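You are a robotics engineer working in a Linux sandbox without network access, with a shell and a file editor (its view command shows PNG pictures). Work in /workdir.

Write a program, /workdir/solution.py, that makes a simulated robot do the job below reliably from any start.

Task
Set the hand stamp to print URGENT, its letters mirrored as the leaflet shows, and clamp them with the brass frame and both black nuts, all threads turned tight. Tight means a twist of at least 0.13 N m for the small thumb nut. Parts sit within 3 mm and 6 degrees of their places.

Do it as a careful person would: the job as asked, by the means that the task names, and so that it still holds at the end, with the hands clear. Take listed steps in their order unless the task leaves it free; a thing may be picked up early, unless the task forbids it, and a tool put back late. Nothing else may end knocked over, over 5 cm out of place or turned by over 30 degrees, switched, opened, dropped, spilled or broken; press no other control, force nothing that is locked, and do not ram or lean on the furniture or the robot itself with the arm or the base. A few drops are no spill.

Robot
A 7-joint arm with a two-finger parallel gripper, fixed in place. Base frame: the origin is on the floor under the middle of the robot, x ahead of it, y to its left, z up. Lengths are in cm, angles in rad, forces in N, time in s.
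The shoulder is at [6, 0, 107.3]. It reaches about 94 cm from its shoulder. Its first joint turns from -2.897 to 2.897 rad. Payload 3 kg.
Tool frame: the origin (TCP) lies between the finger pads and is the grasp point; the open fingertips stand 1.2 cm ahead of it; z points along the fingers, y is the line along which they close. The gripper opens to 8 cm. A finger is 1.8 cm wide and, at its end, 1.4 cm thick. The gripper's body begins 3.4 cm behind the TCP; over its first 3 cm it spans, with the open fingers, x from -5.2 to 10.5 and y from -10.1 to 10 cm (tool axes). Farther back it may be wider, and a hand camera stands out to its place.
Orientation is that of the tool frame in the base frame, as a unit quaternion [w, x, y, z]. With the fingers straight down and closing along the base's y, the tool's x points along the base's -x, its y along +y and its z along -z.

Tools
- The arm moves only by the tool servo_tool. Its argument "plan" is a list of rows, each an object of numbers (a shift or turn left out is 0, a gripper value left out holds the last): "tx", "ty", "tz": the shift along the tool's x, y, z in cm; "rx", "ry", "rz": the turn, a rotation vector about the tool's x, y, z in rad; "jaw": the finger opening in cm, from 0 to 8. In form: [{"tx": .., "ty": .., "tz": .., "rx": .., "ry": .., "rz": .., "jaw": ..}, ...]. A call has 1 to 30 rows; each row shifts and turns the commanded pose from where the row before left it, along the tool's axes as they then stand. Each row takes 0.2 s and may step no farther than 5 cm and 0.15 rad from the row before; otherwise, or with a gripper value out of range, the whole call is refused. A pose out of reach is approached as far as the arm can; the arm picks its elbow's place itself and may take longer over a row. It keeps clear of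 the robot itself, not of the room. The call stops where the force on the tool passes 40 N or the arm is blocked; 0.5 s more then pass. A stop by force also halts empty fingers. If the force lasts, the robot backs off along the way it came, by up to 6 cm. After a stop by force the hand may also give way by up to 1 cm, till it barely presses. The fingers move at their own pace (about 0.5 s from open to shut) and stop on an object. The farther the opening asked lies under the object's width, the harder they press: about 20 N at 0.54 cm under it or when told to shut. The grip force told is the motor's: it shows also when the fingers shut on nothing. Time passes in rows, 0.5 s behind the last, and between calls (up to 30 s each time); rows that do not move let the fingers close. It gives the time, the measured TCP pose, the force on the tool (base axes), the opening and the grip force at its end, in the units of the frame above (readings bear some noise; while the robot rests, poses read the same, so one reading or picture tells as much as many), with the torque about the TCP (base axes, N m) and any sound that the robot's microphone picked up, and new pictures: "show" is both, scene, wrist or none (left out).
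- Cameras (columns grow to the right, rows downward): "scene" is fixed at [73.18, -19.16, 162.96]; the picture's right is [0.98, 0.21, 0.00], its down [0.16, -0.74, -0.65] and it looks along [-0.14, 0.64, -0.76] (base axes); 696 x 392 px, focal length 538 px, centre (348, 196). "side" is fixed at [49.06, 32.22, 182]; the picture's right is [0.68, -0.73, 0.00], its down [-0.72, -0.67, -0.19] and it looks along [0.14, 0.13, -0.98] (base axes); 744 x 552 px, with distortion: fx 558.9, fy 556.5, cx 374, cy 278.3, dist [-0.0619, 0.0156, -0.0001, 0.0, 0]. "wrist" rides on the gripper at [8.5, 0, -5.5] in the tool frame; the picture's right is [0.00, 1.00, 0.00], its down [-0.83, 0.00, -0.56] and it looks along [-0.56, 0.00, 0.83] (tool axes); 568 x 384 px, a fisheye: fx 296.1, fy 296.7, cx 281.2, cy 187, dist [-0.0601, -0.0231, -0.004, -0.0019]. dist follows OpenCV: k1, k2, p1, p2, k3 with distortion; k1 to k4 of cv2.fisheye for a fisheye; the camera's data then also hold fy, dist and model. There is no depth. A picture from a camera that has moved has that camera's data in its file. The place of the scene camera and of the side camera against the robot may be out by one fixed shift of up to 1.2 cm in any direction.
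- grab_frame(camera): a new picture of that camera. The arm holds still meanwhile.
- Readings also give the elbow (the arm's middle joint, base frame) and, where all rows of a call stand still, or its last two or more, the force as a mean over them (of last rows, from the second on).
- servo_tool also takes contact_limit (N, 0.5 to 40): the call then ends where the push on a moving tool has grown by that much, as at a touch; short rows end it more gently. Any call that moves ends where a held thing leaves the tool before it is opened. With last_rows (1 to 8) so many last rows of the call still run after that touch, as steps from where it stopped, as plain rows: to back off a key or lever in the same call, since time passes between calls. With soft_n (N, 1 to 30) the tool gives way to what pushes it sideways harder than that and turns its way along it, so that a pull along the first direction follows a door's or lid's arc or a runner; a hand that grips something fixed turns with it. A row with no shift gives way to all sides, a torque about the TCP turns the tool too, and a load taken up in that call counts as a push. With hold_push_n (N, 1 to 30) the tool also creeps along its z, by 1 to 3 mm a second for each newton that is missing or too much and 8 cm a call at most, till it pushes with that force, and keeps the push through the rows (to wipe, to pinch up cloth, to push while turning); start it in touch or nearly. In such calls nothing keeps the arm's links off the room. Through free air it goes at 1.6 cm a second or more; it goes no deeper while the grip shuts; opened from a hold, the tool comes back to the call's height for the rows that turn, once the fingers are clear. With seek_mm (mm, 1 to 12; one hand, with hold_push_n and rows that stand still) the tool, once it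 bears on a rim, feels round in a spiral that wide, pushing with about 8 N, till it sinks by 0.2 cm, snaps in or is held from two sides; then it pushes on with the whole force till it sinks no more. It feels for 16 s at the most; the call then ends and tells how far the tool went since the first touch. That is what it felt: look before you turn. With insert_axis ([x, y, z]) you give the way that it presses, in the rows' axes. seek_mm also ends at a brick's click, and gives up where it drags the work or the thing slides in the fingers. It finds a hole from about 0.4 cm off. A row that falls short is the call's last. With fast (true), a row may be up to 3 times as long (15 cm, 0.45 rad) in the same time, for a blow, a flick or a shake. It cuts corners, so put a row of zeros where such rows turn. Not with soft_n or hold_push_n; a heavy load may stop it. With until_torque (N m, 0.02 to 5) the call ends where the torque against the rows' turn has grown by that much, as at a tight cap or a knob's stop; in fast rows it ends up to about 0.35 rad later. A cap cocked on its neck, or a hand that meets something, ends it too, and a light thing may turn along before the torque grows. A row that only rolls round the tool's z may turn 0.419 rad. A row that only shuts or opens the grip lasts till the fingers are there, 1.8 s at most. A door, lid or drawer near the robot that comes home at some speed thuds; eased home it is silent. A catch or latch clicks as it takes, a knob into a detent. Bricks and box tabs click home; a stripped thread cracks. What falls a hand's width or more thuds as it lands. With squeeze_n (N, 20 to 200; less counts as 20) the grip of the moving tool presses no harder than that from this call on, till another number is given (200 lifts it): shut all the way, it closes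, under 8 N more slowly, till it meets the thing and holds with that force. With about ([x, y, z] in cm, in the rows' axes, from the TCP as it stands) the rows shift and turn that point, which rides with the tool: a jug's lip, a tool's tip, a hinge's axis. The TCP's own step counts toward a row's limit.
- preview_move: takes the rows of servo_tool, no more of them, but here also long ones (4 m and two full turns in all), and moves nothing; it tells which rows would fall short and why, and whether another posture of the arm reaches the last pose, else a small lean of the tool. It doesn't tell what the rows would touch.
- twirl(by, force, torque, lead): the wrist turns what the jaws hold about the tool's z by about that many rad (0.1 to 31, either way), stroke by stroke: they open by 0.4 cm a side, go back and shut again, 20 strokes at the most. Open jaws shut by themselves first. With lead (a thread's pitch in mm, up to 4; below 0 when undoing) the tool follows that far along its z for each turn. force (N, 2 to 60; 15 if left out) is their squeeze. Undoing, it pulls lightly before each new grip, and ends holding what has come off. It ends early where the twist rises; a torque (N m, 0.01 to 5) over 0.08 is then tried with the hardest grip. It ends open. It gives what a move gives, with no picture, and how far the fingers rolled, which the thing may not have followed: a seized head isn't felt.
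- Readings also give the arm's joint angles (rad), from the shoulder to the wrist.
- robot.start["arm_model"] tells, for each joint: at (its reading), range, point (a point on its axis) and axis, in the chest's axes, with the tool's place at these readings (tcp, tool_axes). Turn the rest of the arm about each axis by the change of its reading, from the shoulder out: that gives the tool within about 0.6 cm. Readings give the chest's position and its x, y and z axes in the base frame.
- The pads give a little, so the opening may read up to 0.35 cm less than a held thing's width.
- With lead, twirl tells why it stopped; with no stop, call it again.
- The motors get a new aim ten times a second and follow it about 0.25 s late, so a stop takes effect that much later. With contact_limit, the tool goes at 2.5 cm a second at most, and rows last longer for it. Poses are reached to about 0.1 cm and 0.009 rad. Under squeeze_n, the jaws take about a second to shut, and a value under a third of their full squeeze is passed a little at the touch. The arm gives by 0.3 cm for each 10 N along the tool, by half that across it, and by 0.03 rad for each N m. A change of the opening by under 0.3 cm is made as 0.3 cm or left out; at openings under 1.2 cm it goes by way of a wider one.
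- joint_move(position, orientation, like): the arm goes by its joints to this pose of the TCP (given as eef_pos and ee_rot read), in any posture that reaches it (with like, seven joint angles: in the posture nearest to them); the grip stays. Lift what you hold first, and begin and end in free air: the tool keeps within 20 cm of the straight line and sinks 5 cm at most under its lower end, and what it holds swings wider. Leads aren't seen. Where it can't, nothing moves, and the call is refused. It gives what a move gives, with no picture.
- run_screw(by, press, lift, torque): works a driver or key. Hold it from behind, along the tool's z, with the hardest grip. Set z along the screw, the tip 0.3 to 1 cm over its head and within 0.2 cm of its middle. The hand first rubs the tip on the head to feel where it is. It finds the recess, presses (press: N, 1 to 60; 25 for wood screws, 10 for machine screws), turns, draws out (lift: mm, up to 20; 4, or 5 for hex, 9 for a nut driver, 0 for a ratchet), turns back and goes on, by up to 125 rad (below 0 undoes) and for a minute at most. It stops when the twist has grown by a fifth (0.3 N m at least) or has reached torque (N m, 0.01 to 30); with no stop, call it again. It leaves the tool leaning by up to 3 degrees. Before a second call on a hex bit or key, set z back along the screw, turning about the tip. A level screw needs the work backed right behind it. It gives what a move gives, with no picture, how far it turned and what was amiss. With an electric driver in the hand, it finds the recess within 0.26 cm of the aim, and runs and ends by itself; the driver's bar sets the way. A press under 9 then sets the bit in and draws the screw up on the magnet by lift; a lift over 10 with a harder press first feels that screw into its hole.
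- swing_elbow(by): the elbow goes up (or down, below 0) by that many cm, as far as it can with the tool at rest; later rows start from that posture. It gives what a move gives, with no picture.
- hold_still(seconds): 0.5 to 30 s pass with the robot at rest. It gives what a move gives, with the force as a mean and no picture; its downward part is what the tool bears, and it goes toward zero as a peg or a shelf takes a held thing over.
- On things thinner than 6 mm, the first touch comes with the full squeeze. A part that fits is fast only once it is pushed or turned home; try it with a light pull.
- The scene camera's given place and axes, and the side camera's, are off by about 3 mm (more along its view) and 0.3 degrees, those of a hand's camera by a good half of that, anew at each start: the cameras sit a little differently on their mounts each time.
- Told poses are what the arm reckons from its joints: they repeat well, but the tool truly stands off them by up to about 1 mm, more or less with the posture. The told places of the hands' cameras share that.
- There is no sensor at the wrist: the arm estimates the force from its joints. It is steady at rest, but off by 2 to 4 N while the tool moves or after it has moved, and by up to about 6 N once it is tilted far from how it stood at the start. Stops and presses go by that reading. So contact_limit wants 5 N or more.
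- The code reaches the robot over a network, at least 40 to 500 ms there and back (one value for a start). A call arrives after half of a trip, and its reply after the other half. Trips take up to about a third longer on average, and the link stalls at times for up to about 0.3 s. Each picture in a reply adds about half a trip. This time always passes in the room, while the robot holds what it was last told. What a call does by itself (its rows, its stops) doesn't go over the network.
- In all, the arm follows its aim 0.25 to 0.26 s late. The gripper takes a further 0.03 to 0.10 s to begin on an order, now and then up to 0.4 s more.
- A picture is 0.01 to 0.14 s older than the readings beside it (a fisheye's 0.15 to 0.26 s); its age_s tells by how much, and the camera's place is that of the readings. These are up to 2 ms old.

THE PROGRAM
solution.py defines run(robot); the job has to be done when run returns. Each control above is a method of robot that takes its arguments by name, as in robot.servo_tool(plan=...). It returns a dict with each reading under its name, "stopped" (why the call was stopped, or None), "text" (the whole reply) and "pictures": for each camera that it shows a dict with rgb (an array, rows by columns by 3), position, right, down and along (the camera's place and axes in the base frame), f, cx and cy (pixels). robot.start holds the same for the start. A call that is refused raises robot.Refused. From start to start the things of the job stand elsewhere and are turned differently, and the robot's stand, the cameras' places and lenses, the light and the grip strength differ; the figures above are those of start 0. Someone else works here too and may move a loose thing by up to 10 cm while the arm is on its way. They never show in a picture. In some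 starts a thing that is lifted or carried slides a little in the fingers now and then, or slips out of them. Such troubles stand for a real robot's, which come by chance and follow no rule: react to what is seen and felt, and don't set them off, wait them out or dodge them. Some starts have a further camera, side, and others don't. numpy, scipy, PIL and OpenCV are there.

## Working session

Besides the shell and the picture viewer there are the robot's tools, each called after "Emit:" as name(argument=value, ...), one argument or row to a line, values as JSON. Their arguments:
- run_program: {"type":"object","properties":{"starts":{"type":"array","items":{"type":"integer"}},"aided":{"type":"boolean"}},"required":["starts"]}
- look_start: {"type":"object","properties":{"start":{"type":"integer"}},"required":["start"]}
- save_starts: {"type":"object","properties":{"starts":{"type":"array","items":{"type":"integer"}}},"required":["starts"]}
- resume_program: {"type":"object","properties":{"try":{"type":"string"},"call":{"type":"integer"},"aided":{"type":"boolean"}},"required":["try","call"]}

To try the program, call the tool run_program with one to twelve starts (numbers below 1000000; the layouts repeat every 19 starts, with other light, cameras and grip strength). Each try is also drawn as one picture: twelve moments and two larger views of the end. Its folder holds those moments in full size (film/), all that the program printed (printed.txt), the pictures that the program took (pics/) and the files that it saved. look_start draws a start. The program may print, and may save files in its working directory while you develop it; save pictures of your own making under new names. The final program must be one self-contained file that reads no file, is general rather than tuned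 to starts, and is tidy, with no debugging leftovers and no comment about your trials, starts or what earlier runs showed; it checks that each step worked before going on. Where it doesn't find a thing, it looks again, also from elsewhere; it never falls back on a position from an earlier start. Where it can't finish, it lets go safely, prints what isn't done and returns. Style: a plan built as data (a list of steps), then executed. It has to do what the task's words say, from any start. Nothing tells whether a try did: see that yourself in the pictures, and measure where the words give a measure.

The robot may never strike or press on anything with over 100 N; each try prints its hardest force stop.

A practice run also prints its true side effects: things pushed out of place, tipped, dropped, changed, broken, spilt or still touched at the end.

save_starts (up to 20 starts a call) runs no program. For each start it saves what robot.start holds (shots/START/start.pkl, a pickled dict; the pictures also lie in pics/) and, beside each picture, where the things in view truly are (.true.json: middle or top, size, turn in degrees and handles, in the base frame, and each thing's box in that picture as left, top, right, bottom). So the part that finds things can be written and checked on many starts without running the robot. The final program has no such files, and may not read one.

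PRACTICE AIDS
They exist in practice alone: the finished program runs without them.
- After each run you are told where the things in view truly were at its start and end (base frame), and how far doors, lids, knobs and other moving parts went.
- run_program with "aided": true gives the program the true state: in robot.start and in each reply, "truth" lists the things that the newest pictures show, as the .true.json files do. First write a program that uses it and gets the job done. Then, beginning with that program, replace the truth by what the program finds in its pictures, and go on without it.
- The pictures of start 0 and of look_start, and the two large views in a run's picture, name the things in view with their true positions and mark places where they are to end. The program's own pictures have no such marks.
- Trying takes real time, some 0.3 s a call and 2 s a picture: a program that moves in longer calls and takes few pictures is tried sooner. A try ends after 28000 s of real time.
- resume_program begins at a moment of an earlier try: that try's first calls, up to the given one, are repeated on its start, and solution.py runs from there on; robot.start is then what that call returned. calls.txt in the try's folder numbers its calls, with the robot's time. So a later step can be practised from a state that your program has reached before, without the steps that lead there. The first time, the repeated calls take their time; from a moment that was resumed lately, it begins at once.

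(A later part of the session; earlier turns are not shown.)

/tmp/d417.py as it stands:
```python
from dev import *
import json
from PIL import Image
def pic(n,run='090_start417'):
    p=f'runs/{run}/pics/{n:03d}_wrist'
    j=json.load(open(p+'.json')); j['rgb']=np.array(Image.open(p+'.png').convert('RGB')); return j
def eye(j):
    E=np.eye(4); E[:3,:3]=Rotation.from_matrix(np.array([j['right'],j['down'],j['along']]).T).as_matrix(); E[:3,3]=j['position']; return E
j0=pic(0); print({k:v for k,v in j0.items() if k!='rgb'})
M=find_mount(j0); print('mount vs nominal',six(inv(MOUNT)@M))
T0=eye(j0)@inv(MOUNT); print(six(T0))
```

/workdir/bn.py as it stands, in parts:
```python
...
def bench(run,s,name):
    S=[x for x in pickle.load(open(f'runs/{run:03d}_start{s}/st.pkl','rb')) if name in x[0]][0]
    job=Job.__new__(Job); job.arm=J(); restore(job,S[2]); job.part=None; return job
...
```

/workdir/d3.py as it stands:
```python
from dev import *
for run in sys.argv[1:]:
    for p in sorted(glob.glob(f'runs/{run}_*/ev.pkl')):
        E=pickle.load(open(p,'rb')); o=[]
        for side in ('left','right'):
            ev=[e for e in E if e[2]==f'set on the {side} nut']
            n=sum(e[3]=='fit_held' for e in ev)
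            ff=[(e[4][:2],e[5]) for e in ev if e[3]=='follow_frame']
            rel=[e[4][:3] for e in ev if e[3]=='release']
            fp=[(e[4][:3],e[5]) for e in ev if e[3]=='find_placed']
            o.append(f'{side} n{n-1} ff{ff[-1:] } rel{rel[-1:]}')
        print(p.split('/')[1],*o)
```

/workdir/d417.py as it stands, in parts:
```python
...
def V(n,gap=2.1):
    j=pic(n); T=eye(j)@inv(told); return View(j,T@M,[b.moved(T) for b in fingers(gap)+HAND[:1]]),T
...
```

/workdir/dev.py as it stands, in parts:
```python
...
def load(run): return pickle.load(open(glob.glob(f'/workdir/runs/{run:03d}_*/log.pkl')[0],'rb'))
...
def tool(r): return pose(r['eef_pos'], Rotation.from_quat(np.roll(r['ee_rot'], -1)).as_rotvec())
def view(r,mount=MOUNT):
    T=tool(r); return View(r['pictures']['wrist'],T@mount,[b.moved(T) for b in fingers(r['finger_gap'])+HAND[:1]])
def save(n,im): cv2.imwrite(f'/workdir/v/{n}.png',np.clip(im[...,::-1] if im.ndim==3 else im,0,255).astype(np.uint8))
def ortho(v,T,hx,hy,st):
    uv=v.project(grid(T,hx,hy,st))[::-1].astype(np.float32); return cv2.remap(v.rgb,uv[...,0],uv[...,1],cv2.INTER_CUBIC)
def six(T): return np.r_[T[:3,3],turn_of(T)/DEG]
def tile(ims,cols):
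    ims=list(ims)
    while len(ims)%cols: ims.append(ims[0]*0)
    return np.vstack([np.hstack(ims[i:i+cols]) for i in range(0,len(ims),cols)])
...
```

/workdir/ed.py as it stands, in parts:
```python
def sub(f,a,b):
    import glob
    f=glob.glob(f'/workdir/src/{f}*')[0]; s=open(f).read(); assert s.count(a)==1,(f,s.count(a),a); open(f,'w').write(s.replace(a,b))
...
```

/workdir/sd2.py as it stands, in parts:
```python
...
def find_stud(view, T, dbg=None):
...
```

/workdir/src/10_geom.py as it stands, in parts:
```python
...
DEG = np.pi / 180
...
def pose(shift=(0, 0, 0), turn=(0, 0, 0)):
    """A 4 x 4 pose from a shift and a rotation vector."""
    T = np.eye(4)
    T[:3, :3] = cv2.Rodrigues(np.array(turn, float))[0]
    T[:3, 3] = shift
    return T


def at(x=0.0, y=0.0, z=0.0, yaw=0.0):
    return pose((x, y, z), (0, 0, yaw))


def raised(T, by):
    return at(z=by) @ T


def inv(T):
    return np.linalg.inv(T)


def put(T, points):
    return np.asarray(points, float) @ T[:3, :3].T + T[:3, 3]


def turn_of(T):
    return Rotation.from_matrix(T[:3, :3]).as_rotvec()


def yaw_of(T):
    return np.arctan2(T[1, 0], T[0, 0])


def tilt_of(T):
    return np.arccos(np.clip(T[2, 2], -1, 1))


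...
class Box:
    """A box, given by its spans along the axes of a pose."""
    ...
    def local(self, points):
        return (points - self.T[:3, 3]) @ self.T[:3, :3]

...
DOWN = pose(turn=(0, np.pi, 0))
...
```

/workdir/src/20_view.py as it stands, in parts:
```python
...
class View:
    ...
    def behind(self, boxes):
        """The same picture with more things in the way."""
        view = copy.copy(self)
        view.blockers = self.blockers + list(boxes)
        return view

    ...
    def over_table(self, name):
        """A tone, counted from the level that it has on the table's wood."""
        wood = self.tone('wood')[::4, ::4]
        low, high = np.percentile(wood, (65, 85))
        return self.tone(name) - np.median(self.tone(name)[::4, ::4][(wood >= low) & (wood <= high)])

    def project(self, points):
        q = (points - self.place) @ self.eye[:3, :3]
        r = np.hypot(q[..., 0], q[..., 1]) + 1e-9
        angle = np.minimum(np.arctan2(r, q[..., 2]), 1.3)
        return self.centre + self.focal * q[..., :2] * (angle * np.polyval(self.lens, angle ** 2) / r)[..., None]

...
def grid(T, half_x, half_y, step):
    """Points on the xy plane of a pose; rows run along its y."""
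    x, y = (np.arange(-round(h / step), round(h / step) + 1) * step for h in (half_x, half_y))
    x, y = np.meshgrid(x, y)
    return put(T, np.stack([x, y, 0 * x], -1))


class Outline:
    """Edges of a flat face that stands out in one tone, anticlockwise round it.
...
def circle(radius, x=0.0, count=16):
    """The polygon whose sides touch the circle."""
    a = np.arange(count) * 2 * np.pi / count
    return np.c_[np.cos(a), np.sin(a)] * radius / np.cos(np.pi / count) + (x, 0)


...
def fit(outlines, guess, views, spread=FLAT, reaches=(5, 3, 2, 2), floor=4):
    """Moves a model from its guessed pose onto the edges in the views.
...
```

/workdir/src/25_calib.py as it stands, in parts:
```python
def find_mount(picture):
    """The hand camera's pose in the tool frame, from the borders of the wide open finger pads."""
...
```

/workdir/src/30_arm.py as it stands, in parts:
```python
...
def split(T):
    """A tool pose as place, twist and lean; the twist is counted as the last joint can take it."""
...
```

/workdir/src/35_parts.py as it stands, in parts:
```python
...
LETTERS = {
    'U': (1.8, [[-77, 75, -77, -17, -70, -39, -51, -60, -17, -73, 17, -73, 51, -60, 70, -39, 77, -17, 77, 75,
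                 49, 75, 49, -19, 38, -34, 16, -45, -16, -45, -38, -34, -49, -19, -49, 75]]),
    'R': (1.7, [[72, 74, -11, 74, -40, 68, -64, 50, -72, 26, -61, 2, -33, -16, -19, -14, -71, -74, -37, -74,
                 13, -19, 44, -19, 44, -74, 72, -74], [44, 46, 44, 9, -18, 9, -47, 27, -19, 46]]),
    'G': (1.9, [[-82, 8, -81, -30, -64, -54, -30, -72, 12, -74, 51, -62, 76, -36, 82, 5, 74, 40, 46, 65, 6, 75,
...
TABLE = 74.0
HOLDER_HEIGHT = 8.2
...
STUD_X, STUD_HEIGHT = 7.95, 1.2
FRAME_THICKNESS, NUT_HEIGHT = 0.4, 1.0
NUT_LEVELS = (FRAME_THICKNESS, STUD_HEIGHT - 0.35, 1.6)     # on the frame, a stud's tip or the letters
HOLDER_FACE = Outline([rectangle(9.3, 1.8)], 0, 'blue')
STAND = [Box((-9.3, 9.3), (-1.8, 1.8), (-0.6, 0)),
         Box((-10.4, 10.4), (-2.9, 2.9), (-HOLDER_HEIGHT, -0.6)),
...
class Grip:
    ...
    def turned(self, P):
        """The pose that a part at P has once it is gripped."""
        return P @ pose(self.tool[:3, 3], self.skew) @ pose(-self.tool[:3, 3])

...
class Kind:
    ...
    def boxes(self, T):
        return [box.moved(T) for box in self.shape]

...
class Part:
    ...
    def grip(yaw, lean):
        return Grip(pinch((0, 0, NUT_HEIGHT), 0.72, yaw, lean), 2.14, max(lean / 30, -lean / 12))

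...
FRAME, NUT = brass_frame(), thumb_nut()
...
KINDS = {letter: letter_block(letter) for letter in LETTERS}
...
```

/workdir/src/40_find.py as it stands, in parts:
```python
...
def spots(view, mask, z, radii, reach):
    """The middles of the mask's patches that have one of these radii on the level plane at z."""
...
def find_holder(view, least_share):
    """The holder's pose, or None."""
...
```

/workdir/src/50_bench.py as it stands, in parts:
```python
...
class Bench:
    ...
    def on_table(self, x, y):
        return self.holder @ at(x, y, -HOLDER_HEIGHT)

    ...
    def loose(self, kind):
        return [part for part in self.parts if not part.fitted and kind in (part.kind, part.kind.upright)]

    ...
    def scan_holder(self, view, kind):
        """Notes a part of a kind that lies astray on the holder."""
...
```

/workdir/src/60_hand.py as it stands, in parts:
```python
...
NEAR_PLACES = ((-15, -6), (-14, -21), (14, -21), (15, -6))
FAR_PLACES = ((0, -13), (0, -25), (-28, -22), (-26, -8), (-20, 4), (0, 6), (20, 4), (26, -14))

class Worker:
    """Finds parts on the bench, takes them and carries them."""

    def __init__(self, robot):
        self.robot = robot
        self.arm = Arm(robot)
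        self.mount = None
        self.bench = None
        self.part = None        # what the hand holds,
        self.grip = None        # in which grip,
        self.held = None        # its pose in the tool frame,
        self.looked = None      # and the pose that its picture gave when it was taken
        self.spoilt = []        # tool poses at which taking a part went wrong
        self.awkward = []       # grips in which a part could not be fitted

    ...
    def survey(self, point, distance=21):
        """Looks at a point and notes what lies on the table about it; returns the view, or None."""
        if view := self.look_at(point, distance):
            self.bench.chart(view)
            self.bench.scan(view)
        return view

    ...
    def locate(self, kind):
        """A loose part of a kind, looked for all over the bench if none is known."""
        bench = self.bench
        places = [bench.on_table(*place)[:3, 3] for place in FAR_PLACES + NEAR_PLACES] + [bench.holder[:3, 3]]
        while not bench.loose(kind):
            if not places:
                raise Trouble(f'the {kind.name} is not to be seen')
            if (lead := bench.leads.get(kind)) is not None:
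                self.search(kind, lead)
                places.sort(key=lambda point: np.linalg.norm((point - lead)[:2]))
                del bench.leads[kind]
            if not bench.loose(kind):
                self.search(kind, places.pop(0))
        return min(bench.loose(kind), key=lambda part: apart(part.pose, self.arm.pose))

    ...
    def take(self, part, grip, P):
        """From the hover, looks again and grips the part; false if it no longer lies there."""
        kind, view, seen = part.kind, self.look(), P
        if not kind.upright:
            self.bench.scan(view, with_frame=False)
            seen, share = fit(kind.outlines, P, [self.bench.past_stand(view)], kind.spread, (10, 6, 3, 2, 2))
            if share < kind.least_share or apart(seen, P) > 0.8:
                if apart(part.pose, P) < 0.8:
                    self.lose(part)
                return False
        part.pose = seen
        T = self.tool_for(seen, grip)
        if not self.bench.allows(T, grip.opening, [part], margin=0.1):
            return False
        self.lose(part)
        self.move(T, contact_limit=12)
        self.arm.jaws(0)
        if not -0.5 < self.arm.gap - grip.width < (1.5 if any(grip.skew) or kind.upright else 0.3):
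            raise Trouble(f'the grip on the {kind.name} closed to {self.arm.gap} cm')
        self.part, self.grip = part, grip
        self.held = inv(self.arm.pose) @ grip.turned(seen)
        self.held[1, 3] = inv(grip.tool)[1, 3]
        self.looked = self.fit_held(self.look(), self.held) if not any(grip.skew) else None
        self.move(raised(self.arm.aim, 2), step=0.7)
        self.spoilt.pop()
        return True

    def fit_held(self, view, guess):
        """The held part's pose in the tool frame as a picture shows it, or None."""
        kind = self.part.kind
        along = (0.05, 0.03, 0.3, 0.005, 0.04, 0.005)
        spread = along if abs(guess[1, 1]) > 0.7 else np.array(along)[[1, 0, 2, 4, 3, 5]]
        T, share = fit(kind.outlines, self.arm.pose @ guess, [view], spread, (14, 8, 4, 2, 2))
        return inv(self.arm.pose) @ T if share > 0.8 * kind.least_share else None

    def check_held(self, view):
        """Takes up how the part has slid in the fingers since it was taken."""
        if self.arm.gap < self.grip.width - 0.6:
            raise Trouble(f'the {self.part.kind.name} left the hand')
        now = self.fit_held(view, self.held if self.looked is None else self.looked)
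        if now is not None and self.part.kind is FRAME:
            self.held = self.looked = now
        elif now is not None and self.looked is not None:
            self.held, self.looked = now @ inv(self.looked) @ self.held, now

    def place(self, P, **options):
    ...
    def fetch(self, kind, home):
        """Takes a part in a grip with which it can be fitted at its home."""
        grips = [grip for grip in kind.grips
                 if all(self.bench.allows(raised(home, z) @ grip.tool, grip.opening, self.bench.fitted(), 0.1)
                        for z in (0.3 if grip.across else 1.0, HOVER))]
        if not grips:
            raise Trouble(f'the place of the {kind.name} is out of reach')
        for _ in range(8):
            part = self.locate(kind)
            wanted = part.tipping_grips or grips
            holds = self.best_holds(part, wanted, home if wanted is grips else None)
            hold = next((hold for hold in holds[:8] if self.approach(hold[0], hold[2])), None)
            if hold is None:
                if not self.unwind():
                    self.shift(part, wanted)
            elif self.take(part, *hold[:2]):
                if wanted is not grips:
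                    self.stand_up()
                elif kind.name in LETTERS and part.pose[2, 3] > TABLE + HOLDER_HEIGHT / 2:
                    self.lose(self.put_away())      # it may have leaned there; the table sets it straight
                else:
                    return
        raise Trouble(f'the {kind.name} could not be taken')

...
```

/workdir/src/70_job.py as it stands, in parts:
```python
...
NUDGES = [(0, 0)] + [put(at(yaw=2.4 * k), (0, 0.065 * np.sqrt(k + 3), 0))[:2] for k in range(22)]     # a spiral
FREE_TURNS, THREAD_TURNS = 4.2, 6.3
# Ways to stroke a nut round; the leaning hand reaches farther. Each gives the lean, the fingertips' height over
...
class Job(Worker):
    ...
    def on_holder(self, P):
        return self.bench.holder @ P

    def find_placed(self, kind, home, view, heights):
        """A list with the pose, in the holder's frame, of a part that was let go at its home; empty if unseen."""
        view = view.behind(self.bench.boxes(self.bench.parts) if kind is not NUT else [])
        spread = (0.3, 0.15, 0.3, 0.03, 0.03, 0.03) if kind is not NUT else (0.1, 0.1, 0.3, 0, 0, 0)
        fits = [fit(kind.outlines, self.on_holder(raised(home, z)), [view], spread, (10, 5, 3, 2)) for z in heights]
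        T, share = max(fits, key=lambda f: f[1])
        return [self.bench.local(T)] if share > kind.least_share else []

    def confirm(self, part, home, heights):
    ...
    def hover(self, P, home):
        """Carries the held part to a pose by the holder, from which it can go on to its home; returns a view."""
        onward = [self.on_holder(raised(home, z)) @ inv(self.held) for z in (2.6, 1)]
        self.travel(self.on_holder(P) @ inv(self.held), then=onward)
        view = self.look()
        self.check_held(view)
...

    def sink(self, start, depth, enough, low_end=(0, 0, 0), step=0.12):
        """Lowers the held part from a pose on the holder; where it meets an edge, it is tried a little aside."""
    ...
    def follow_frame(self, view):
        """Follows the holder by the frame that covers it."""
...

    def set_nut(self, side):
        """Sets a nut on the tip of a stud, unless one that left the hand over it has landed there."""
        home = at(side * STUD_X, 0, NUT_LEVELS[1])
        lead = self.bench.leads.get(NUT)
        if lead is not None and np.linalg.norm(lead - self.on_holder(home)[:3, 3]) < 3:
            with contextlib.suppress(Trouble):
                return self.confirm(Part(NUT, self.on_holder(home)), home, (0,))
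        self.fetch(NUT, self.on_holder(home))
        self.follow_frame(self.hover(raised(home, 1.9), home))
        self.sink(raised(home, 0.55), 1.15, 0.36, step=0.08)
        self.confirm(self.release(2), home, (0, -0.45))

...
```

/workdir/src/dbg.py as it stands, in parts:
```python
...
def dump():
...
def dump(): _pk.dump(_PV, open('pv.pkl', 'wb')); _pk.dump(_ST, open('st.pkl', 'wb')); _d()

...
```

```bash
cd /workdir; python3 d3.py 065 069 077 086 | cut -c1-200
```

```text
065_start210 left n1 ff[([-0.05, -0.02], 0.54)] rel[[-7.93, -0.01, 0.86]] right n2 ff[([0.05, 0.02], 0.75)] rel[[7.89, 0.1, 0.85]]
065_start211 left n1 ff[([0.0, 0.07], 0.72)] rel[[-8.01, -0.06, 0.81]] right n1 ff[([-0.02, 0.01], 0.45)] rel[[7.89, -0.02, 0.86]]
065_start212 left n2 ff[([-0.04, -0.15], 0.55)] rel[[-8.01, 0.12, 0.9]] right n1 ff[([-0.05, -0.02], 0.52)] rel[[7.94, 0.05, 0.85]]
065_start213 left n1 ff[([-0.14, 0.02], 0.6)] rel[[-7.89, 0.02, 0.79]] right n1 ff[([0.1, 0.09], 0.52)] rel[[7.89, 0.04, 0.8]]
065_start214 left n3 ff[([0.02, 0.03], 0.84)] rel[[-8.11, -0.02, 0.83]] right n1 ff[([0.07, -0.05], 0.81)] rel[[7.87, 0.0, 0.88]]
065_start215 left n2 ff[([-0.01, -0.01], 0.62)] rel[[-8.0, 0.1, 1.02]] right n1 ff[([-0.06, -0.09], 0.53)] rel[[7.95, 0.1, 0.87]]
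065_start216 left n1 ff[([-0.12, 0.01], 0.63)] rel[[-7.9, 0.04, 0.85]] right n1 ff[([-0.0, 0.02], 0.87)] rel[[8.05, 0.0, 0.91]]
065_start217 left n1 ff[([0.04, -0.03], 0.61)] rel[[-7.99, 0.01, 0.82]] right n1 ff[([-0.04, -0.06], 0.68)] rel[[7.95, 0.04, 0.85]]
065_start218 left n1 ff[([0.03, -0.15], 0.51)] rel[[-8.02, 0.13, 0.84]] right n1 ff[([-0.05, 0.0], 0.74)] rel[[7.92, 0.09, 0.8]]
065_start219 left n81 ff[([0.01, 0.0], 0.64)] rel[[-3.03, -11.09, -8.14]] right n-1 ff[] rel[]
065_start220 left n1 ff[([0.06, 0.06], 0.8)] rel[[-7.99, -0.09, 0.74]] right n3 ff[([-0.0, 0.03], 0.85)] rel[[7.76, 0.03, 0.8]]
065_start221 left n1 ff[([-0.0, -0.01], 0.61)] rel[[-8.01, -0.01, 0.83]] right n1 ff[([0.0, -0.01], 0.65)] rel[[7.84, 0.06, 0.84]]
069_start222 left n1 ff[([-0.06, 0.03], 0.39)] rel[[-7.99, 0.01, 0.93]] right n12 ff[([0.06, 0.04], 0.63)] rel[[8.21, 0.1, 1.01]]
069_start223 left n-1 ff[] rel[] right n-1 ff[] rel[]
069_start224 left n1 ff[([-0.08, -0.04], 0.67)] rel[[-7.91, 0.07, 0.86]] right n1 ff[([0.07, -0.06], 0.58)] rel[[7.96, 0.08, 0.82]]
069_start225 left n1 ff[([-0.07, -0.02], 0.47)] rel[[-7.92, 0.02, 0.84]] right n3 ff[([-0.02, -0.01], 0.65)] rel[[7.84, -0.06, 0.84]]
069_start226 left n-1 ff[] rel[] right n-1 ff[] rel[]
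069_start227 left n1 ff[([-0.02, 0.01], 0.67)] rel[[-7.99, 0.05, 0.85]] right n1 ff[([0.03, 0.02], 0.76)] rel[[7.92, -0.0, 0.84]]
069_start228 left n1 ff[([-0.02, 0.0], 0.66)] rel[[-8.03, -0.04, 0.8]] right n1 ff[([-0.05, 0.03], 0.62)] rel[[7.98, 0.04, 0.77]]
069_start229 left n1 ff[([0.08, -0.05], 0.47)] rel[[-7.98, 0.0, 0.85]] right n3 ff[([0.12, -0.01], 0.57)] rel[[7.73, -0.02, 0.75]]
069_start230 left n1 ff[([-0.05, 0.07], 0.82)] rel[[-8.0, -0.05, 0.84]] right n1 ff[([0.07, -0.07], 0.86)] rel[[7.99, 0.08, 0.81]]
069_start231 left n1 ff[([0.02, -0.03], 0.47)] rel[[-7.97, 0.01, 0.83]] right n1 ff[([0.03, -0.06], 0.72)] rel[[7.94, 0.04, 0.85]]
069_start232 left n1 ff[([-0.01, 0.02], 0.81)] rel[[-8.02, -0.04, 0.86]] right n1 ff[([-0.02, -0.04], 0.79)] rel[[7.99, 0.05, 0.81]]
069_start238 left n1 ff[([-0.03, 0.05], 0.69)] rel[[-7.96, 0.03, 0.76]] right n1 ff[([0.06, 0.01], 0.61)] rel[[7.87, -0.01, 0.77]]
077_start226 left n1 ff[([-0.13, 0.16], 0.61)] rel[[-7.92, -0.06, 0.77]] right n1 ff[([0.02, 0.04], 0.63)] rel[[8.0, 0.08, 0.7]]
077_start233 left n3 ff[([0.06, 0.02], 0.92)] rel[[-8.1, -0.01, 0.82]] right n1 ff[([0.07, 0.02], 0.82)] rel[[7.81, -0.06, 0.85]]
077_start234 left n1 ff[([0.02, 0.0], 0.74)] rel[[-7.98, 0.04, 0.84]] right n1 ff[([-0.01, -0.15], 0.53)] rel[[7.91, 0.03, 0.88]]
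077_start235 left n1 ff[([-0.1, -0.01], 0.57)] rel[[-7.85, -0.01, 0.86]] right n1 ff[([0.16, -0.04], 0.66)] rel[[7.89, 0.06, 0.85]]
077_start236 left n3 ff[([0.01, 0.03], 0.82)] rel[[-8.09, -0.12, 0.8]] right n1 ff[([0.02, 0.03], 0.78)] rel[[7.93, -0.05, 0.84]]
077_start237 left n1 ff[([0.02, -0.0], 0.65)] rel[[-7.94, 0.04, 0.84]] right n1 ff[([-0.07, -0.02], 0.71)] rel[[7.98, -0.05, 0.86]]
077_start239 left n1 ff[([-0.07, 0.07], 0.79)] rel[[-7.99, -0.09, 0.86]] right n1 ff[([0.03, -0.01], 0.85)] rel[[7.94, 0.07, 0.84]]
077_start240 left n1 ff[([-0.09, -0.02], 0.6)] rel[[-7.91, 0.03, 0.82]] right n2 ff[([-0.03, -0.1], 0.56)] rel[[7.94, 0.18, 0.8]]
077_start241 left n1 ff[([0.0, 0.04], 0.52)] rel[[-7.94, -0.06, 0.86]] right n1 ff[([-0.03, -0.08], 0.8)] rel[[7.98, -0.03, 0.86]]
077_start242 left n1 ff[([0.02, 0.01], 0.6)] rel[[-7.98, 0.02, 0.82]] right n1 ff[([-0.04, -0.06], 0.9)] rel[[7.93, 0.02, 0.86]]
077_start243 left n1 ff[([0.08, 0.06], 0.81)] rel[[-8.06, -0.07, 0.85]] right n1 ff[([-0.16, -0.01], 0.8)] rel[[8.03, -0.09, 0.84]]
077_start245 left n-1 ff[] rel[] right n-1 ff[] rel[]
086_start312 left n1 ff[([-0.02, 0.02], 0.87)] rel[[-7.97, -0.01, 0.8]] right n1 ff[([-0.03, -0.01], 0.76)] rel[[7.97, 0.09, 0.83]]
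086_start313 left n1 ff[([-0.04, -0.02], 0.6)] rel[[-8.0, -0.0, 0.86]] right n1 ff[([0.06, 0.0], 0.67)] rel[[7.97, 0.07, 0.85]]
086_start314 left n1 ff[([0.0, 0.03], 0.81)] rel[[-7.99, -0.0, 0.78]] right n1 ff[([-0.0, 0.03], 0.82)] rel[[7.98, -0.03, 0.79]]
086_start315 left n1 ff[([-0.02, -0.01], 0.73)] rel[[-7.93, -0.03, 0.84]] right n3 ff[([0.05, -0.03], 0.67)] rel[[7.86, 0.01, 0.82]]
086_start316 left n1 ff[([-0.05, 0.05], 0.58)] rel[[-7.93, -0.01, 0.83]] right n1 ff[([0.02, -0.02], 0.89)] rel[[7.92, -0.02, 0.83]]
086_start317 left n1 ff[([0.05, 0.11], 0.8)] rel[[-8.05, -0.09, 0.95]] right n1 ff[([0.07, -0.07], 0.74)] rel[[7.95, -0.04, 0.82]]
086_start318 left n1 ff[([0.01, 0.05], 0.44)] rel[[-7.97, 0.01, 0.86]] right n1 ff[([0.04, -0.03], 0.83)] rel[[7.95, 0.0, 0.83]]
086_start319 left n1 ff[([0.04, -0.05], 0.53)] rel[[-7.98, 0.07, 0.88]] right n1 ff[([-0.01, -0.03], 0.61)] rel[[7.92, 0.12, 0.85]]
086_start320 left n1 ff[([-0.07, 0.05], 0.5)] rel[[-7.94, 0.02, 0.84]] right n1 ff[([-0.03, -0.0], 0.57)] rel[[7.91, 0.08, 0.9]]
086_start321 left n2 ff[([-0.02, 0.07], 0.73)] rel[[-7.93, -0.04, 0.81]] right n1 ff[([0.12, -0.04], 0.63)] rel[[7.95, 0.01, 0.75]]
086_start322 left n1 ff[([0.0, -0.02], 0.5)] rel[[-7.98, -0.01, 0.83]] right n1 ff[([0.0, -0.02], 0.88)] rel[[7.94, -0.02, 0.85]]
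086_start323 left n1 ff[([-0.02, -0.05], 0.69)] rel[[-8.0, 0.01, 0.81]] right n2 ff[([-0.18, -0.01], 0.79)] rel[[7.91, 0.09, 0.74]]
```

```bash
cd /workdir; cat > d4.py <<'E'
from dev import *
D=[]
for run in ('065','069','077','086'):
    for p in sorted(glob.glob(f'runs/{run}_*/ev.pkl')):
        E=pickle.load(open(p,'rb')); L=pickle.load(open(p.replace('ev.pkl','log.pkl'),'rb'))
        M=find_mount(L[0][1]['pictures']['wrist'])
        if M is None: continue
        for side,sg in (('left',-1),('right',1)):
            ev=[e for e in E if e[2]==f'set on the {side} nut']
            ff=[e for e in ev if e[3]=='follow_frame']; rel=[e for e in ev if e[3]=='release']
            if not ff or not rel or abs(rel[-1][4][0]-sg*7.95)>0.4 or not 0.65<rel[-1][4][2]<1.1: continue
            e=ff[-1]; r=L[e[0]][1]; H=e[-1]
            s=np.array(e[4]); before=H@inv(pose(s[:3],s[3:]*DEG))
            if e[5]<=0.4: H=before
            n=sum(q[3]=='fit_held' and q[0]>=e[0] for q in ev)
            fp=[q for q in ev if q[3]=='find_placed' and q[0]>rel[-1][0]]
            fp=max(fp,key=lambda q:q[5]) if fp else None
            D.append(dict(name=p.split('/')[1]+side[0],sg=sg,r={k:r[k] for k in('eef_pos','ee_rot','finger_gap','pictures')},M=M,H=H,before=before,rel=put(H,rel[-1][4][:3]),n=n,placed=fp[-1][:3,3] if fp else None))
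pickle.dump(D,open('/tmp/studs.pkl','wb')); print(len(D))
ims=[]
for d in D[::2][:40]:
    v=view(d['r'],d['M']); u=v.project(put(d['H'],(d['sg']*7.95,0,0.8))).astype(int)
    ims.append(cv2.resize(v.rgb[u[1]-22:u[1]+22,u[0]-22:u[0]+22],None,fx=4,fy=4,interpolation=cv2.INTER_CUBIC))
save('a',tile(ims,8))
E
python3 d4.py
```

```text
88
```

View /workdir/v/a.png

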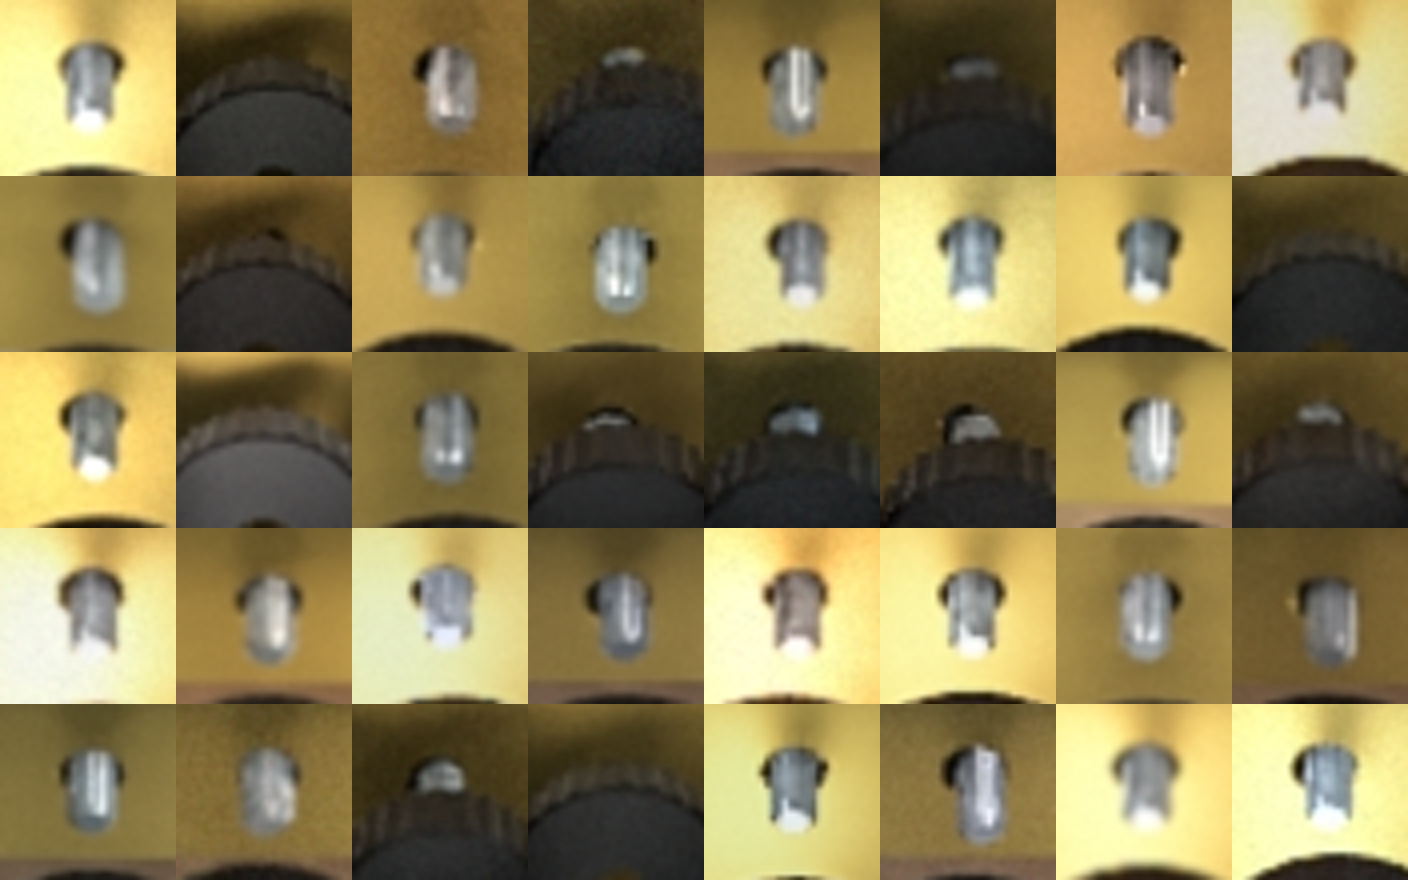

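```bash
cd /workdir; cat > d5.py <<'E'
from dev import *
D=pickle.load(open('/tmp/studs.pkl','rb'))
def stat(n,a): a=np.array(a); print(n,len(a),'mean',a.mean(0),'std',a.std(0),'max',np.abs(a).max(0))
for tone,rad,wall in (('wood',0.2,0.5),('wood',0.22,0.5),('warm',0.2,0.5),('brass',0.2,0.5)):
    STUD=Outline([circle(rad,count=16)],STUD_HEIGHT,tone,-1,wall=wall)
    A,B,C,P,Q=[],[],[],[],[]
    for d in D:
        v=view(d['r'],d['M']); T=tool(d['r']); g=d['H']@at(d['sg']*7.95)
        if tilt_of(T@DOWN)>0.1: continue
        S,sh=fit([STUD],g,[v],(0.15,0.15,0,0,0,0),(5,3,2,2))
        R=T@DOWN  # tool-aligned axes
        def e(p,q): return ((p-q)@at(yaw=yaw_of(R))[:3,:3])[:2]
        if sh>0.6:
            A.append(e(d['rel'],g[:3,3])); B.append(e(d['rel'],S[:3,3])); C.append(e(d['rel'],put(d['before'],(d['sg']*7.95,0,0))))
            P.append(e(d['placed'],g[:3,3])); Q.append(e(d['placed'],S[:3,3]))
            if tone=='wood' and rad==0.2 and d['n']>1: print('  ',d['name'],d['n'],A[-1],B[-1],round(sh,2))
    print(tone,rad); stat(' rel-frame',A); stat(' rel-stud ',B); stat(' rel-before',C); stat(' placed-frame',P); stat(' placed-stud ',Q)
print(sum(tilt_of(tool(d['r'])@DOWN)<0.1 for d in D))
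E
python3 d5.py
```

```text
wood 0.2/workdir/d5.py:3: RuntimeWarning: Mean of empty slice.
  def stat(n,a): a=np.array(a); print(n,len(a),'mean',a.mean(0),'std',a.std(0),'max',np.abs(a).max(0))
numpy/_core/_methods.py:144: RuntimeWarning: invalid value encountered in scalar divide
  ret = ret.dtype.type(ret / rcount)
numpy/_core/_methods.py:222: RuntimeWarning: Degrees of freedom <= 0 for slice
  ret = _var(a, axis=axis, dtype=dtype, out=out, ddof=ddof,
numpy/_core/_methods.py:180: RuntimeWarning: invalid value encountered in divide
  arrmean = um.true_divide(arrmean, div, out=arrmean,
numpy/_core/_methods.py:214: RuntimeWarning: invalid value encountered in scalar divide
  ret = ret.dtype.type(ret / rcount)
Traceback (most recent call last):
  File "/workdir/d5.py", line 17, in <module>
    print(tone,rad); stat(' rel-frame',A); stat(' rel-stud ',B); stat(' rel-before',C); stat(' placed-frame',P); stat(' placed-stud ',Q)
                     ~~~~^^^^^^^^^^^^^^^^
  File "/workdir/d5.py", line 3, in stat
    def stat(n,a): a=np.array(a); print(n,len(a),'mean',a.mean(0),'std',a.std(0),'max',np.abs(a).max(0))
                                                                                       ~~~~~~~~~~~~~^^^
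ValueError: zero-size array to reduction operation maximum which has no identity
```

```bash
cd /workdir; cat > d5.py <<'E'
from dev import *
D=pickle.load(open('/tmp/studs.pkl','rb'))
def stat(n,a):
    a=np.array(a)
    if len(a): print(n,len(a),'mean',a.mean(0),'std',a.std(0),'max',np.abs(a).max(0))
for tone,rad,wall in (('wood',0.2,0.8),('wood',0.22,0.8),('warm',0.2,0.8),('brass',0.2,0.8),('wood',0.2,0.0)):
    STUD=Outline([circle(rad,count=32)],STUD_HEIGHT,tone,-1,wall=wall)
    A,B,C,P,Q,SH=[],[],[],[],[],[]
    for d in D:
        v=view(d['r'],d['M']); T=tool(d['r']); g=d['H']@at(d['sg']*7.95)
        if tilt_of(T@DOWN)>0.1: continue
        S,sh=fit([STUD],g,[v],(0.15,0.15,0,0,0,0),(5,3,2,2)); SH.append(sh)
        R=T@DOWN  # tool-aligned axes
        def e(p,q): return ((p-q)@at(yaw=yaw_of(R))[:3,:3])[:2]
        if sh>0.45:
            A.append(e(d['rel'],g[:3,3])); B.append(e(d['rel'],S[:3,3])); C.append(e(d['rel'],put(d['before'],(d['sg']*7.95,0,0))))
            P.append(e(d['placed'],g[:3,3])); Q.append(e(d['placed'],S[:3,3]))
            if tone=='wood' and rad==0.2 and wall and d['n']>1: print('  ',d['name'],d['n'],A[-1],B[-1],round(sh,2))
    print(tone,rad,wall,np.percentile(SH,(0,10,50,90))); stat(' rel-frame',A); stat(' rel-stud ',B); stat(' rel-before',C); stat(' placed-frame',P); stat(' placed-stud ',Q)
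print(sum(tilt_of(tool(d['r'])@DOWN)<0.1 for d in D))
E
python3 d5.py
```

```text
   065_start210r 2 [ 0.059 -0.100] [ 0.128 -0.080] 0.62
   065_start212l 2 [ 0.120  0.061] [ 0.160 -0.006] 0.78
   065_start214l 3 [ 0.160  0.019] [ 0.128  0.043] 0.62
   065_start220r 3 [ 0.190 -0.031] [ 0.303 -0.023] 0.69
   069_start225r 3 [ 0.110  0.059] [ 0.222  0.002] 0.75
   069_start229r 3 [ 0.220  0.020] [ 0.284  0.003] 0.66
   077_start233l 3 [ 0.150  0.011] [ 0.173 -0.013] 0.72
   077_start236l 3 [ 0.140  0.119] [ 0.161  0.072] 0.69
   077_start240r 2 [ 0.180  0.009] [ 0.165  0.037] 0.75
   086_start315r 3 [ 0.090 -0.011] [ 0.233 -0.043] 0.47
wood 0.2 0.8 [ 0.375  0.566  0.766  0.938]
 rel-frame 60 mean [ 0.036  0.015] std [ 0.067  0.050] max [ 0.220  0.120]
 rel-stud  60 mean [ 0.118  0.007] std [ 0.063  0.035] max [ 0.303  0.080]
 rel-before 60 mean [ 0.017 -0.001] std [ 0.064  0.052] max [ 0.190  0.131]
 placed-frame 60 mean [ 0.094  0.011] std [ 0.029  0.054] max [ 0.153  0.122]
 placed-stud  60 mean [ 0.175  0.003] std [ 0.044  0.038] max [ 0.276  0.113]
wood 0.22 0.8 [ 0.469  0.691  0.828  0.969]
 rel-frame 62 mean [ 0.039  0.016] std [ 0.067  0.050] max [ 0.220  0.120]
 rel-stud  62 mean [ 0.110  0.009] std [ 0.057  0.032] max [ 0.282  0.096]
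 rel-before 62 mean [ 0.015  0.001] std [ 0.063  0.052] max [ 0.190  0.131]
 placed-frame 62 mean [ 0.096  0.011] std [ 0.031  0.054] max [ 0.167  0.122]
 placed-stud  62 mean [ 0.168  0.005] std [ 0.042  0.036] max [ 0.271  0.115]
warm 0.2 0.8 [ 0.344  0.469  0.656  0.812]
 rel-frame 57 mean [ 0.031  0.017] std [ 0.061  0.049] max [ 0.180  0.120]
 rel-stud  57 mean [ 0.130  0.014] std [ 0.057  0.040] max [ 0.301  0.094]
 rel-before 57 mean [ 0.009 -0.000] std [ 0.060  0.051] max [ 0.140  0.131]
 placed-frame 57 mean [ 0.096  0.013] std [ 0.031  0.053] max [ 0.167  0.122]
 placed-stud  57 mean [ 0.194  0.011] std [ 0.052  0.048] max [ 0.314  0.117]
brass 0.2 0.8 [ 0.000  0.000  0.000  0.625]
 rel-frame 19 mean [ 0.003  0.023] std [ 0.031  0.047] max [ 0.080  0.120]
 rel-stud  19 mean [ 0.083  0.020] std [ 0.045  0.028] max [ 0.184  0.091]
 rel-before 19 mean [-0.000 -0.022] std [ 0.047  0.039] max [ 0.110  0.080]
 placed-frame 19 mean [ 0.085  0.026] std [ 0.013  0.047] max [ 0.111  0.122]
 placed-stud  19 mean [ 0.165  0.023] std [ 0.044  0.025] max [ 0.278  0.071]
wood 0.2 0.0 [ 0.000  0.469  0.562  0.684]
 rel-frame 57 mean [ 0.037  0.013] std [ 0.067  0.049] max [ 0.220  0.120]
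 rel-stud  57 mean [ 0.055  0.014] std [ 0.045  0.030] max [ 0.161  0.083]
 rel-before 57 mean [ 0.014 -0.001] std [ 0.064  0.053] max [ 0.190  0.131]
 placed-frame 57 mean [ 0.094  0.010] std [ 0.031  0.054] max [ 0.167  0.122]
 placed-stud  57 mean [ 0.113  0.011] std [ 0.058  0.035] max [ 0.254  0.114]
62
```

```bash
cd /workdir; cat > d2.py <<'E'
exec(open('d417.py').read().split("tr=json")[0])
v,_=V(6,8); H0=find_holder(v,0.8)
v,T=V(204); F,sh=fit(FRAME.outlines,H0@at(0.1,0),[v.behind([Box((-5.3,5.3),(-.9,.9),(0,1.6),H0)])],(0.15,0.15,0,0,0,0.008),(6,3,2,2))
for rad in (0.2,0.22):
  STUD=Outline([circle(rad,count=32)],STUD_HEIGHT,'wood',-1)
  for n in (204,212):
    v,T=V(n); S,sh=fit([STUD],F@at(-7.95),[v],(0.15,0.15,0,0,0,0),(5,3,2,2)); print(n,rad,(inv(H0)@S)[:2,3],sh,(inv(H0)@F@at(-7.95))[:2,3])
H=H0@at(0.1,-0.1)
ims=[]
for n in (279,283,285,288):
    v,T=V(n,8 if n>279 else 3)
    for floor in (H,raised(H,1.4)):
        dark = (v.over_table('wood') < -26) & (v.over_table('grey') < -25)
        for point in spots(v, dark, floor[2,3] + NUT_HEIGHT, (0.8, 1.7), 34):
            if abs(put(inv(H),point)[1])>3: continue
            for sp,re in (((1,1,1,0,0,0),(5,3,2,2)),((1,1,1,0.3,0.3,0),(5,3,2,2)),((1,1,1,0.3,0.3,0),(8,6,4,3,2,2))):
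                X,sh=fit(NUT.outlines,at(*point[:2],floor[2,3],yaw_of(H)),[v],sp,re); print(n,round(floor[2,3],1),six(inv(H)@X),round(sh,2),fit(NUT.outlines[1:],X,[v],NUT.spread,(2,))[1])
    ims.append(ortho(v,H@at(-7.95,0,1.4),3,3,0.02)); ims.append(cv2.remap(np.float32(dark)*255,*np.moveaxis(v.project(grid(H@at(-7.95,0,1.4),3,3,0.02))[::-1].astype(np.float32),2,0),cv2.INTER_LINEAR)[...,None].repeat(3,2))
save('a',tile(ims,4))
E
python3 d2.py | tail -n +4
```

```text
204 0.2 [-7.836 -0.080] 0.46875 [-7.746 -0.120]
212 0.2 [-7.733 -0.071] 0.25 [-7.746 -0.120]
204 0.22 [-7.816 -0.090] 0.5 [-7.746 -0.120]
212 0.22 [-7.723 -0.086] 0.28125 [-7.746 -0.120]
279 82.2 [-7.851 -0.647  0.374  0.000  0.000  0.000] 0.28 0.6666666666666666
279 82.2 [-8.029 -0.228  0.719 25.810 22.745  0.000] 0.92 1.0
279 82.2 [-8.038 -0.228  0.713 25.794 22.783  0.000] 0.89 1.0
279 83.6 [-6.766 -0.530  1.510  0.000  0.000  0.000] 0.28 0.0
279 83.6 [-7.121 -0.366  1.362 16.045 13.317  0.000] 0.53 0.75
279 83.6 [-7.954 -0.235  0.776 24.979 21.817  0.000] 0.92 1.0
283 82.2 [-7.345 -0.451  1.148  0.000  0.000  0.000] 0.56 0.0
283 82.2 [-7.356 -0.460  0.984  0.761 -7.803  0.000] 0.53 0.0
283 82.2 [-7.338 -0.440  1.045  1.655 -6.286  0.000] 0.56 0.0
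283 83.6 [-7.314 -0.449  1.240  0.000  0.000  0.000] 0.56 0.0
283 83.6 [-7.291 -0.441  1.390  0.397  4.714  0.000] 0.58 0.0
283 83.6 [-7.300 -0.448  1.185  0.717 -4.462  0.000] 0.56 0.0
285 82.2 [-7.612 -0.552  0.479  0.000  0.000  0.000] 0.36 0.0
285 82.2 [-7.477 -0.511  1.096 -5.889  8.255  0.000] 0.53 0.0
285 82.2 [-7.464 -0.515  1.112 -6.077  7.741  0.000] 0.5 0.0
285 83.6 [-7.327 -0.437  1.259  0.000  0.000  0.000] 0.5 0.0
285 83.6 [-7.431 -0.529  1.275 -7.104  9.382  0.000] 0.61 0.0
285 83.6 [-7.417 -0.491  1.288 -4.674  9.099  0.000] 0.56 0.0
288 82.2 [-7.392 -0.472  1.121  0.000  0.000  0.000] 0.58 0.0
288 82.2 [-7.395 -0.491  1.091 -1.544 -0.139 -0.000] 0.56 0.0
288 82.2 [-7.383 -0.522  1.092 -4.170 -1.949  0.000] 0.58 0.0
288 83.6 [-7.341 -0.469  1.254  0.000  0.000  0.000] 0.61 0.0
288 83.6 [-7.363 -0.515  1.194 -3.763 -0.514 -0.000] 0.61 0.0
288 83.6 [-7.349 -0.484  1.228 -1.399  0.208  0.000] 0.61 0.0
```

View /workdir/v/a.png

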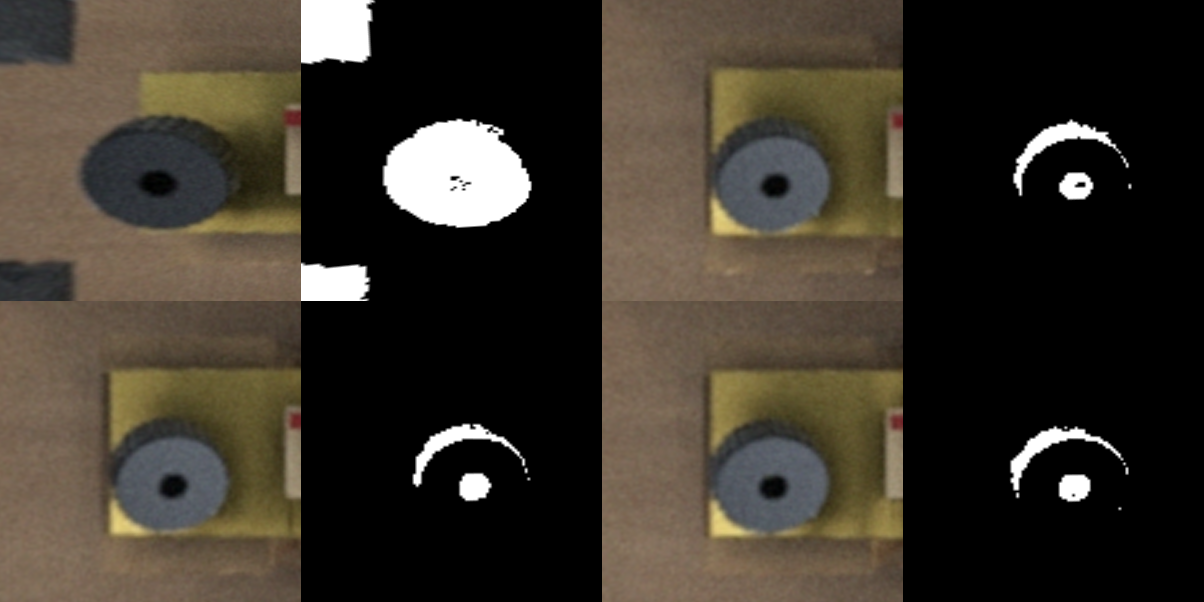

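```bash
cd /workdir; cat ed.py; diff -r src src_bak11 && echo srcsame; cat > /tmp/x.py <<'E'
from ed import *
sub('60','''        self.held = None        # its pose in the tool frame,
        self.looked = None      # and the pose that its picture gave when it was taken
''','''        self.held = None        # its pose in the tool frame,
        self.taken = None       # that pose when it was taken,
        self.looked = None      # and the pose that its picture gave then
''')
sub('60','''        self.held = inv(self.arm.pose) @ grip.turned(seen)
        self.held[1, 3]''','''        self.held = self.taken = inv(self.arm.pose) @ grip.turned(seen)
        self.held[1, 3]''')
sub('60','''        now = self.fit_held(view, self.held if self.looked is None else self.looked)
        if now is not None and self.part.kind is FRAME:
            self.held = self.looked = now
        elif now is not None and self.looked is not None:
            self.held, self.looked = now @ inv(self.looked) @ self.held, now
''','''        # A small part's distance is hard to see; fits from the same guess err alike, so their difference holds.
        now = self.fit_held(view, self.held if self.part.kind is FRAME else self.taken)
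        if now is not None and self.part.kind is FRAME:
            self.held = now
        elif now is not None and self.looked is not None:
            self.held = now @ inv(self.looked) @ self.taken
''')
sub('60','''        places = [bench.on_table(*place)[:3, 3] for place in FAR_PLACES + NEAR_PLACES] + [bench.holder[:3, 3]]
''','''        places = [bench.on_table(*place)[:3, 3] for place in FAR_PLACES + NEAR_PLACES] + [bench.holder[:3, 3]]
        # A nut that is astray on the holder would be in the way of the other one.
        if kind is NUT and bench.loose(NUT) and NUT in bench.leads and is_aloft(bench.leads[NUT]):
            if view := self.survey(bench.leads.pop(NUT)):
                bench.scan_holder(view, NUT)
''')
sub('60','''                elif kind.name in LETTERS and part.pose[2, 3] > TABLE + HOLDER_HEIGHT / 2:
''','''                elif kind is not FRAME and is_aloft(part.pose[:3, 3]):
''')
sub('60','''

class Worker:''','''

def is_aloft(point):
    """Whether a point lies up on the holder and not on the table."""
    return point[2] > TABLE + HOLDER_HEIGHT / 2


class Worker:''')
sub('35','''STAND = [Box((-9.3''','''STUD_TIP = Outline([circle(0.2, count=32)], STUD_HEIGHT, 'wood', -1)
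STAND = [Box((-9.3''')
sub('70','''        spread = (0.3, 0.15, 0.3, 0.03, 0.03, 0.03) if kind is not NUT else (0.1, 0.1, 0.3, 0, 0, 0)
        fits = [fit(kind.outlines, self.on_holder(raised(home, z)), [view], spread, (10, 5, 3, 2)) for z in heights]
        T, share = max(fits, key=lambda f: f[1])
        return [self.bench.local(T)] if share > kind.least_share else []
''','''        guesses = [self.on_holder(raised(home, z)) for z in heights]
        for spread, least in NUT_LIES if kind is NUT else [((0.3, 0.15, 0.3, 0.03, 0.03, 0.03), kind.least_share)]:
            T, share = max((fit(kind.outlines, G, [view], spread, (10, 5, 3, 2)) for G in guesses), key=lambda f: f[1])
            if share > least:
                return [self.bench.local(T)]
        return []
''')
sub('70','''FREE_TURNS, THREAD_TURNS''','''# A nut lies level or cocked on its stud; each way gives the spread of the fit and its least share.
NUT_LIES = (((0.1, 0.1, 0.3, 0, 0, 0), NUT.least_share), ((0.5, 0.5, 0.3, 0.5, 0.5, 0), 0.7))
FREE_TURNS, THREAD_TURNS''')
sub('70','''    def set_nut(self, side):''','''    def find_stud(self, side, view):
        """Where a stud stands, in the holder's frame; its tip tells that better than the frame, which has play."""
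        view = view.behind(NUT.boxes(self.arm.pose @ self.held))
        T, share = fit([STUD_TIP], self.on_holder(at(side * STUD_X)), [view], (0.15, 0.15, 0, 0, 0, 0))
        return self.bench.local(T) if share > 0.4 else at(side * STUD_X)

    def set_nut(self, side):''')
sub('70','''        self.follow_frame(self.hover(raised(home, 1.9), home))
        self.sink(raised(home, 0.55), 1.15, 0.36, step=0.08)
''','''        view = self.hover(raised(home, 1.9), home)
        self.follow_frame(view)
        self.sink(raised(self.find_stud(side, view), NUT_LEVELS[1] + 0.55), 1.15, 0.36, step=0.08)
''')
E
python3 -c "exec(open('/tmp/x.py').read())"; awk 'length>120{print FILENAME": "FNR}' src/[0-9]*.py
cat > d6.py <<'E'
from dev import *
# old (chained) against new (same guess) estimates of the held part, from logged pictures
class J: pass
import collections
out=collections.defaultdict(list)
for run in ('069','077','086'):
  for p in sorted(glob.glob(f'runs/{run}_*/ev.pkl')):
    E=pickle.load(open(p,'rb')); L=pickle.load(open(p.replace('ev.pkl','log.pkl'),'rb'))
    M=find_mount(L[0][1]['pictures']['wrist'])
    if M is None: continue
    kind=None
    for e in E:
        if e[3]=='take': kind={'frame':FRAME,'nut':NUT,**KINDS}.get(e[4]); first=True
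        if e[3]=='fit_held' and kind:
            r=L[e[0]][1]; T=tool(r); s=np.array(e[4]); X=inv(T)@e[-1]
            j=J(); j.part=Part(kind,None); j.arm=J(); j.arm.pose=T
            if first:
                taken=X@inv(pose(s[:3],s[3:]*DEG)); looked=X if e[5]>0.8*kind.least_share else None; first=False; new=taken; k=0; continue
            if looked is None: continue
            k+=1
            now=Worker.fit_held(j,view(r,M),new if kind is FRAME else taken)
            if now is None or e[5]<0.8*kind.least_share: out['fail'].append((p[5:17],kind.name,now is None,e[5])); continue
            new=now if kind is FRAME else now@inv(looked)@taken
            old=X if kind is FRAME else X@inv(looked)@taken
            n='letter' if kind.name in LETTERS else kind.name
            out[n,min(k,3)].append(np.r_[new[:3,3]-taken[:3,3],old[:3,3]-taken[:3,3],np.linalg.norm(turn_of(inv(old)@new))/DEG])
print(out.pop('fail',None))
for k,a in sorted(out.items()):
    a=np.array(a); print(k,len(a),'new med',np.median(a[:,:3],0),'old med',np.median(a[:,3:6],0),'maxdiff',np.abs(a[:,:3]-a[:,3:6]).max(0),'rot',a[:,6].max().round(1),'slide max',np.abs(a[:,:3]).max(0))
E
python3 d6.py
```

```text
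def sub(f,a,b):
    import glob
    f=glob.glob(f'/workdir/src/{f}*')[0]; s=open(f).read(); assert s.count(a)==1,(f,s.count(a),a); open(f,'w').write(s.replace(a,b))
def cut(f,a,b,new):
    """replace from a up to (not including) b"""
    import glob
    f=glob.glob(f'/workdir/src/{f}*')[0]; s=open(f).read(); i=s.index(a); j=s.index(b,i) if b else len(s); open(f,'w').write(s[:i]+new+s[j:])
srcsameTraceback (most recent call last):
  File "/workdir/d6.py", line 13, in <module>
    if e[3]=='take': kind={'frame':FRAME,'nut':NUT,**KINDS}.get(e[4]); first=True
                          ~~~~~~~~~~~~~~~~~~~~~~~~~~~~~~~~~~~~~^^^^^^
TypeError: unhashable type: 'list'
```

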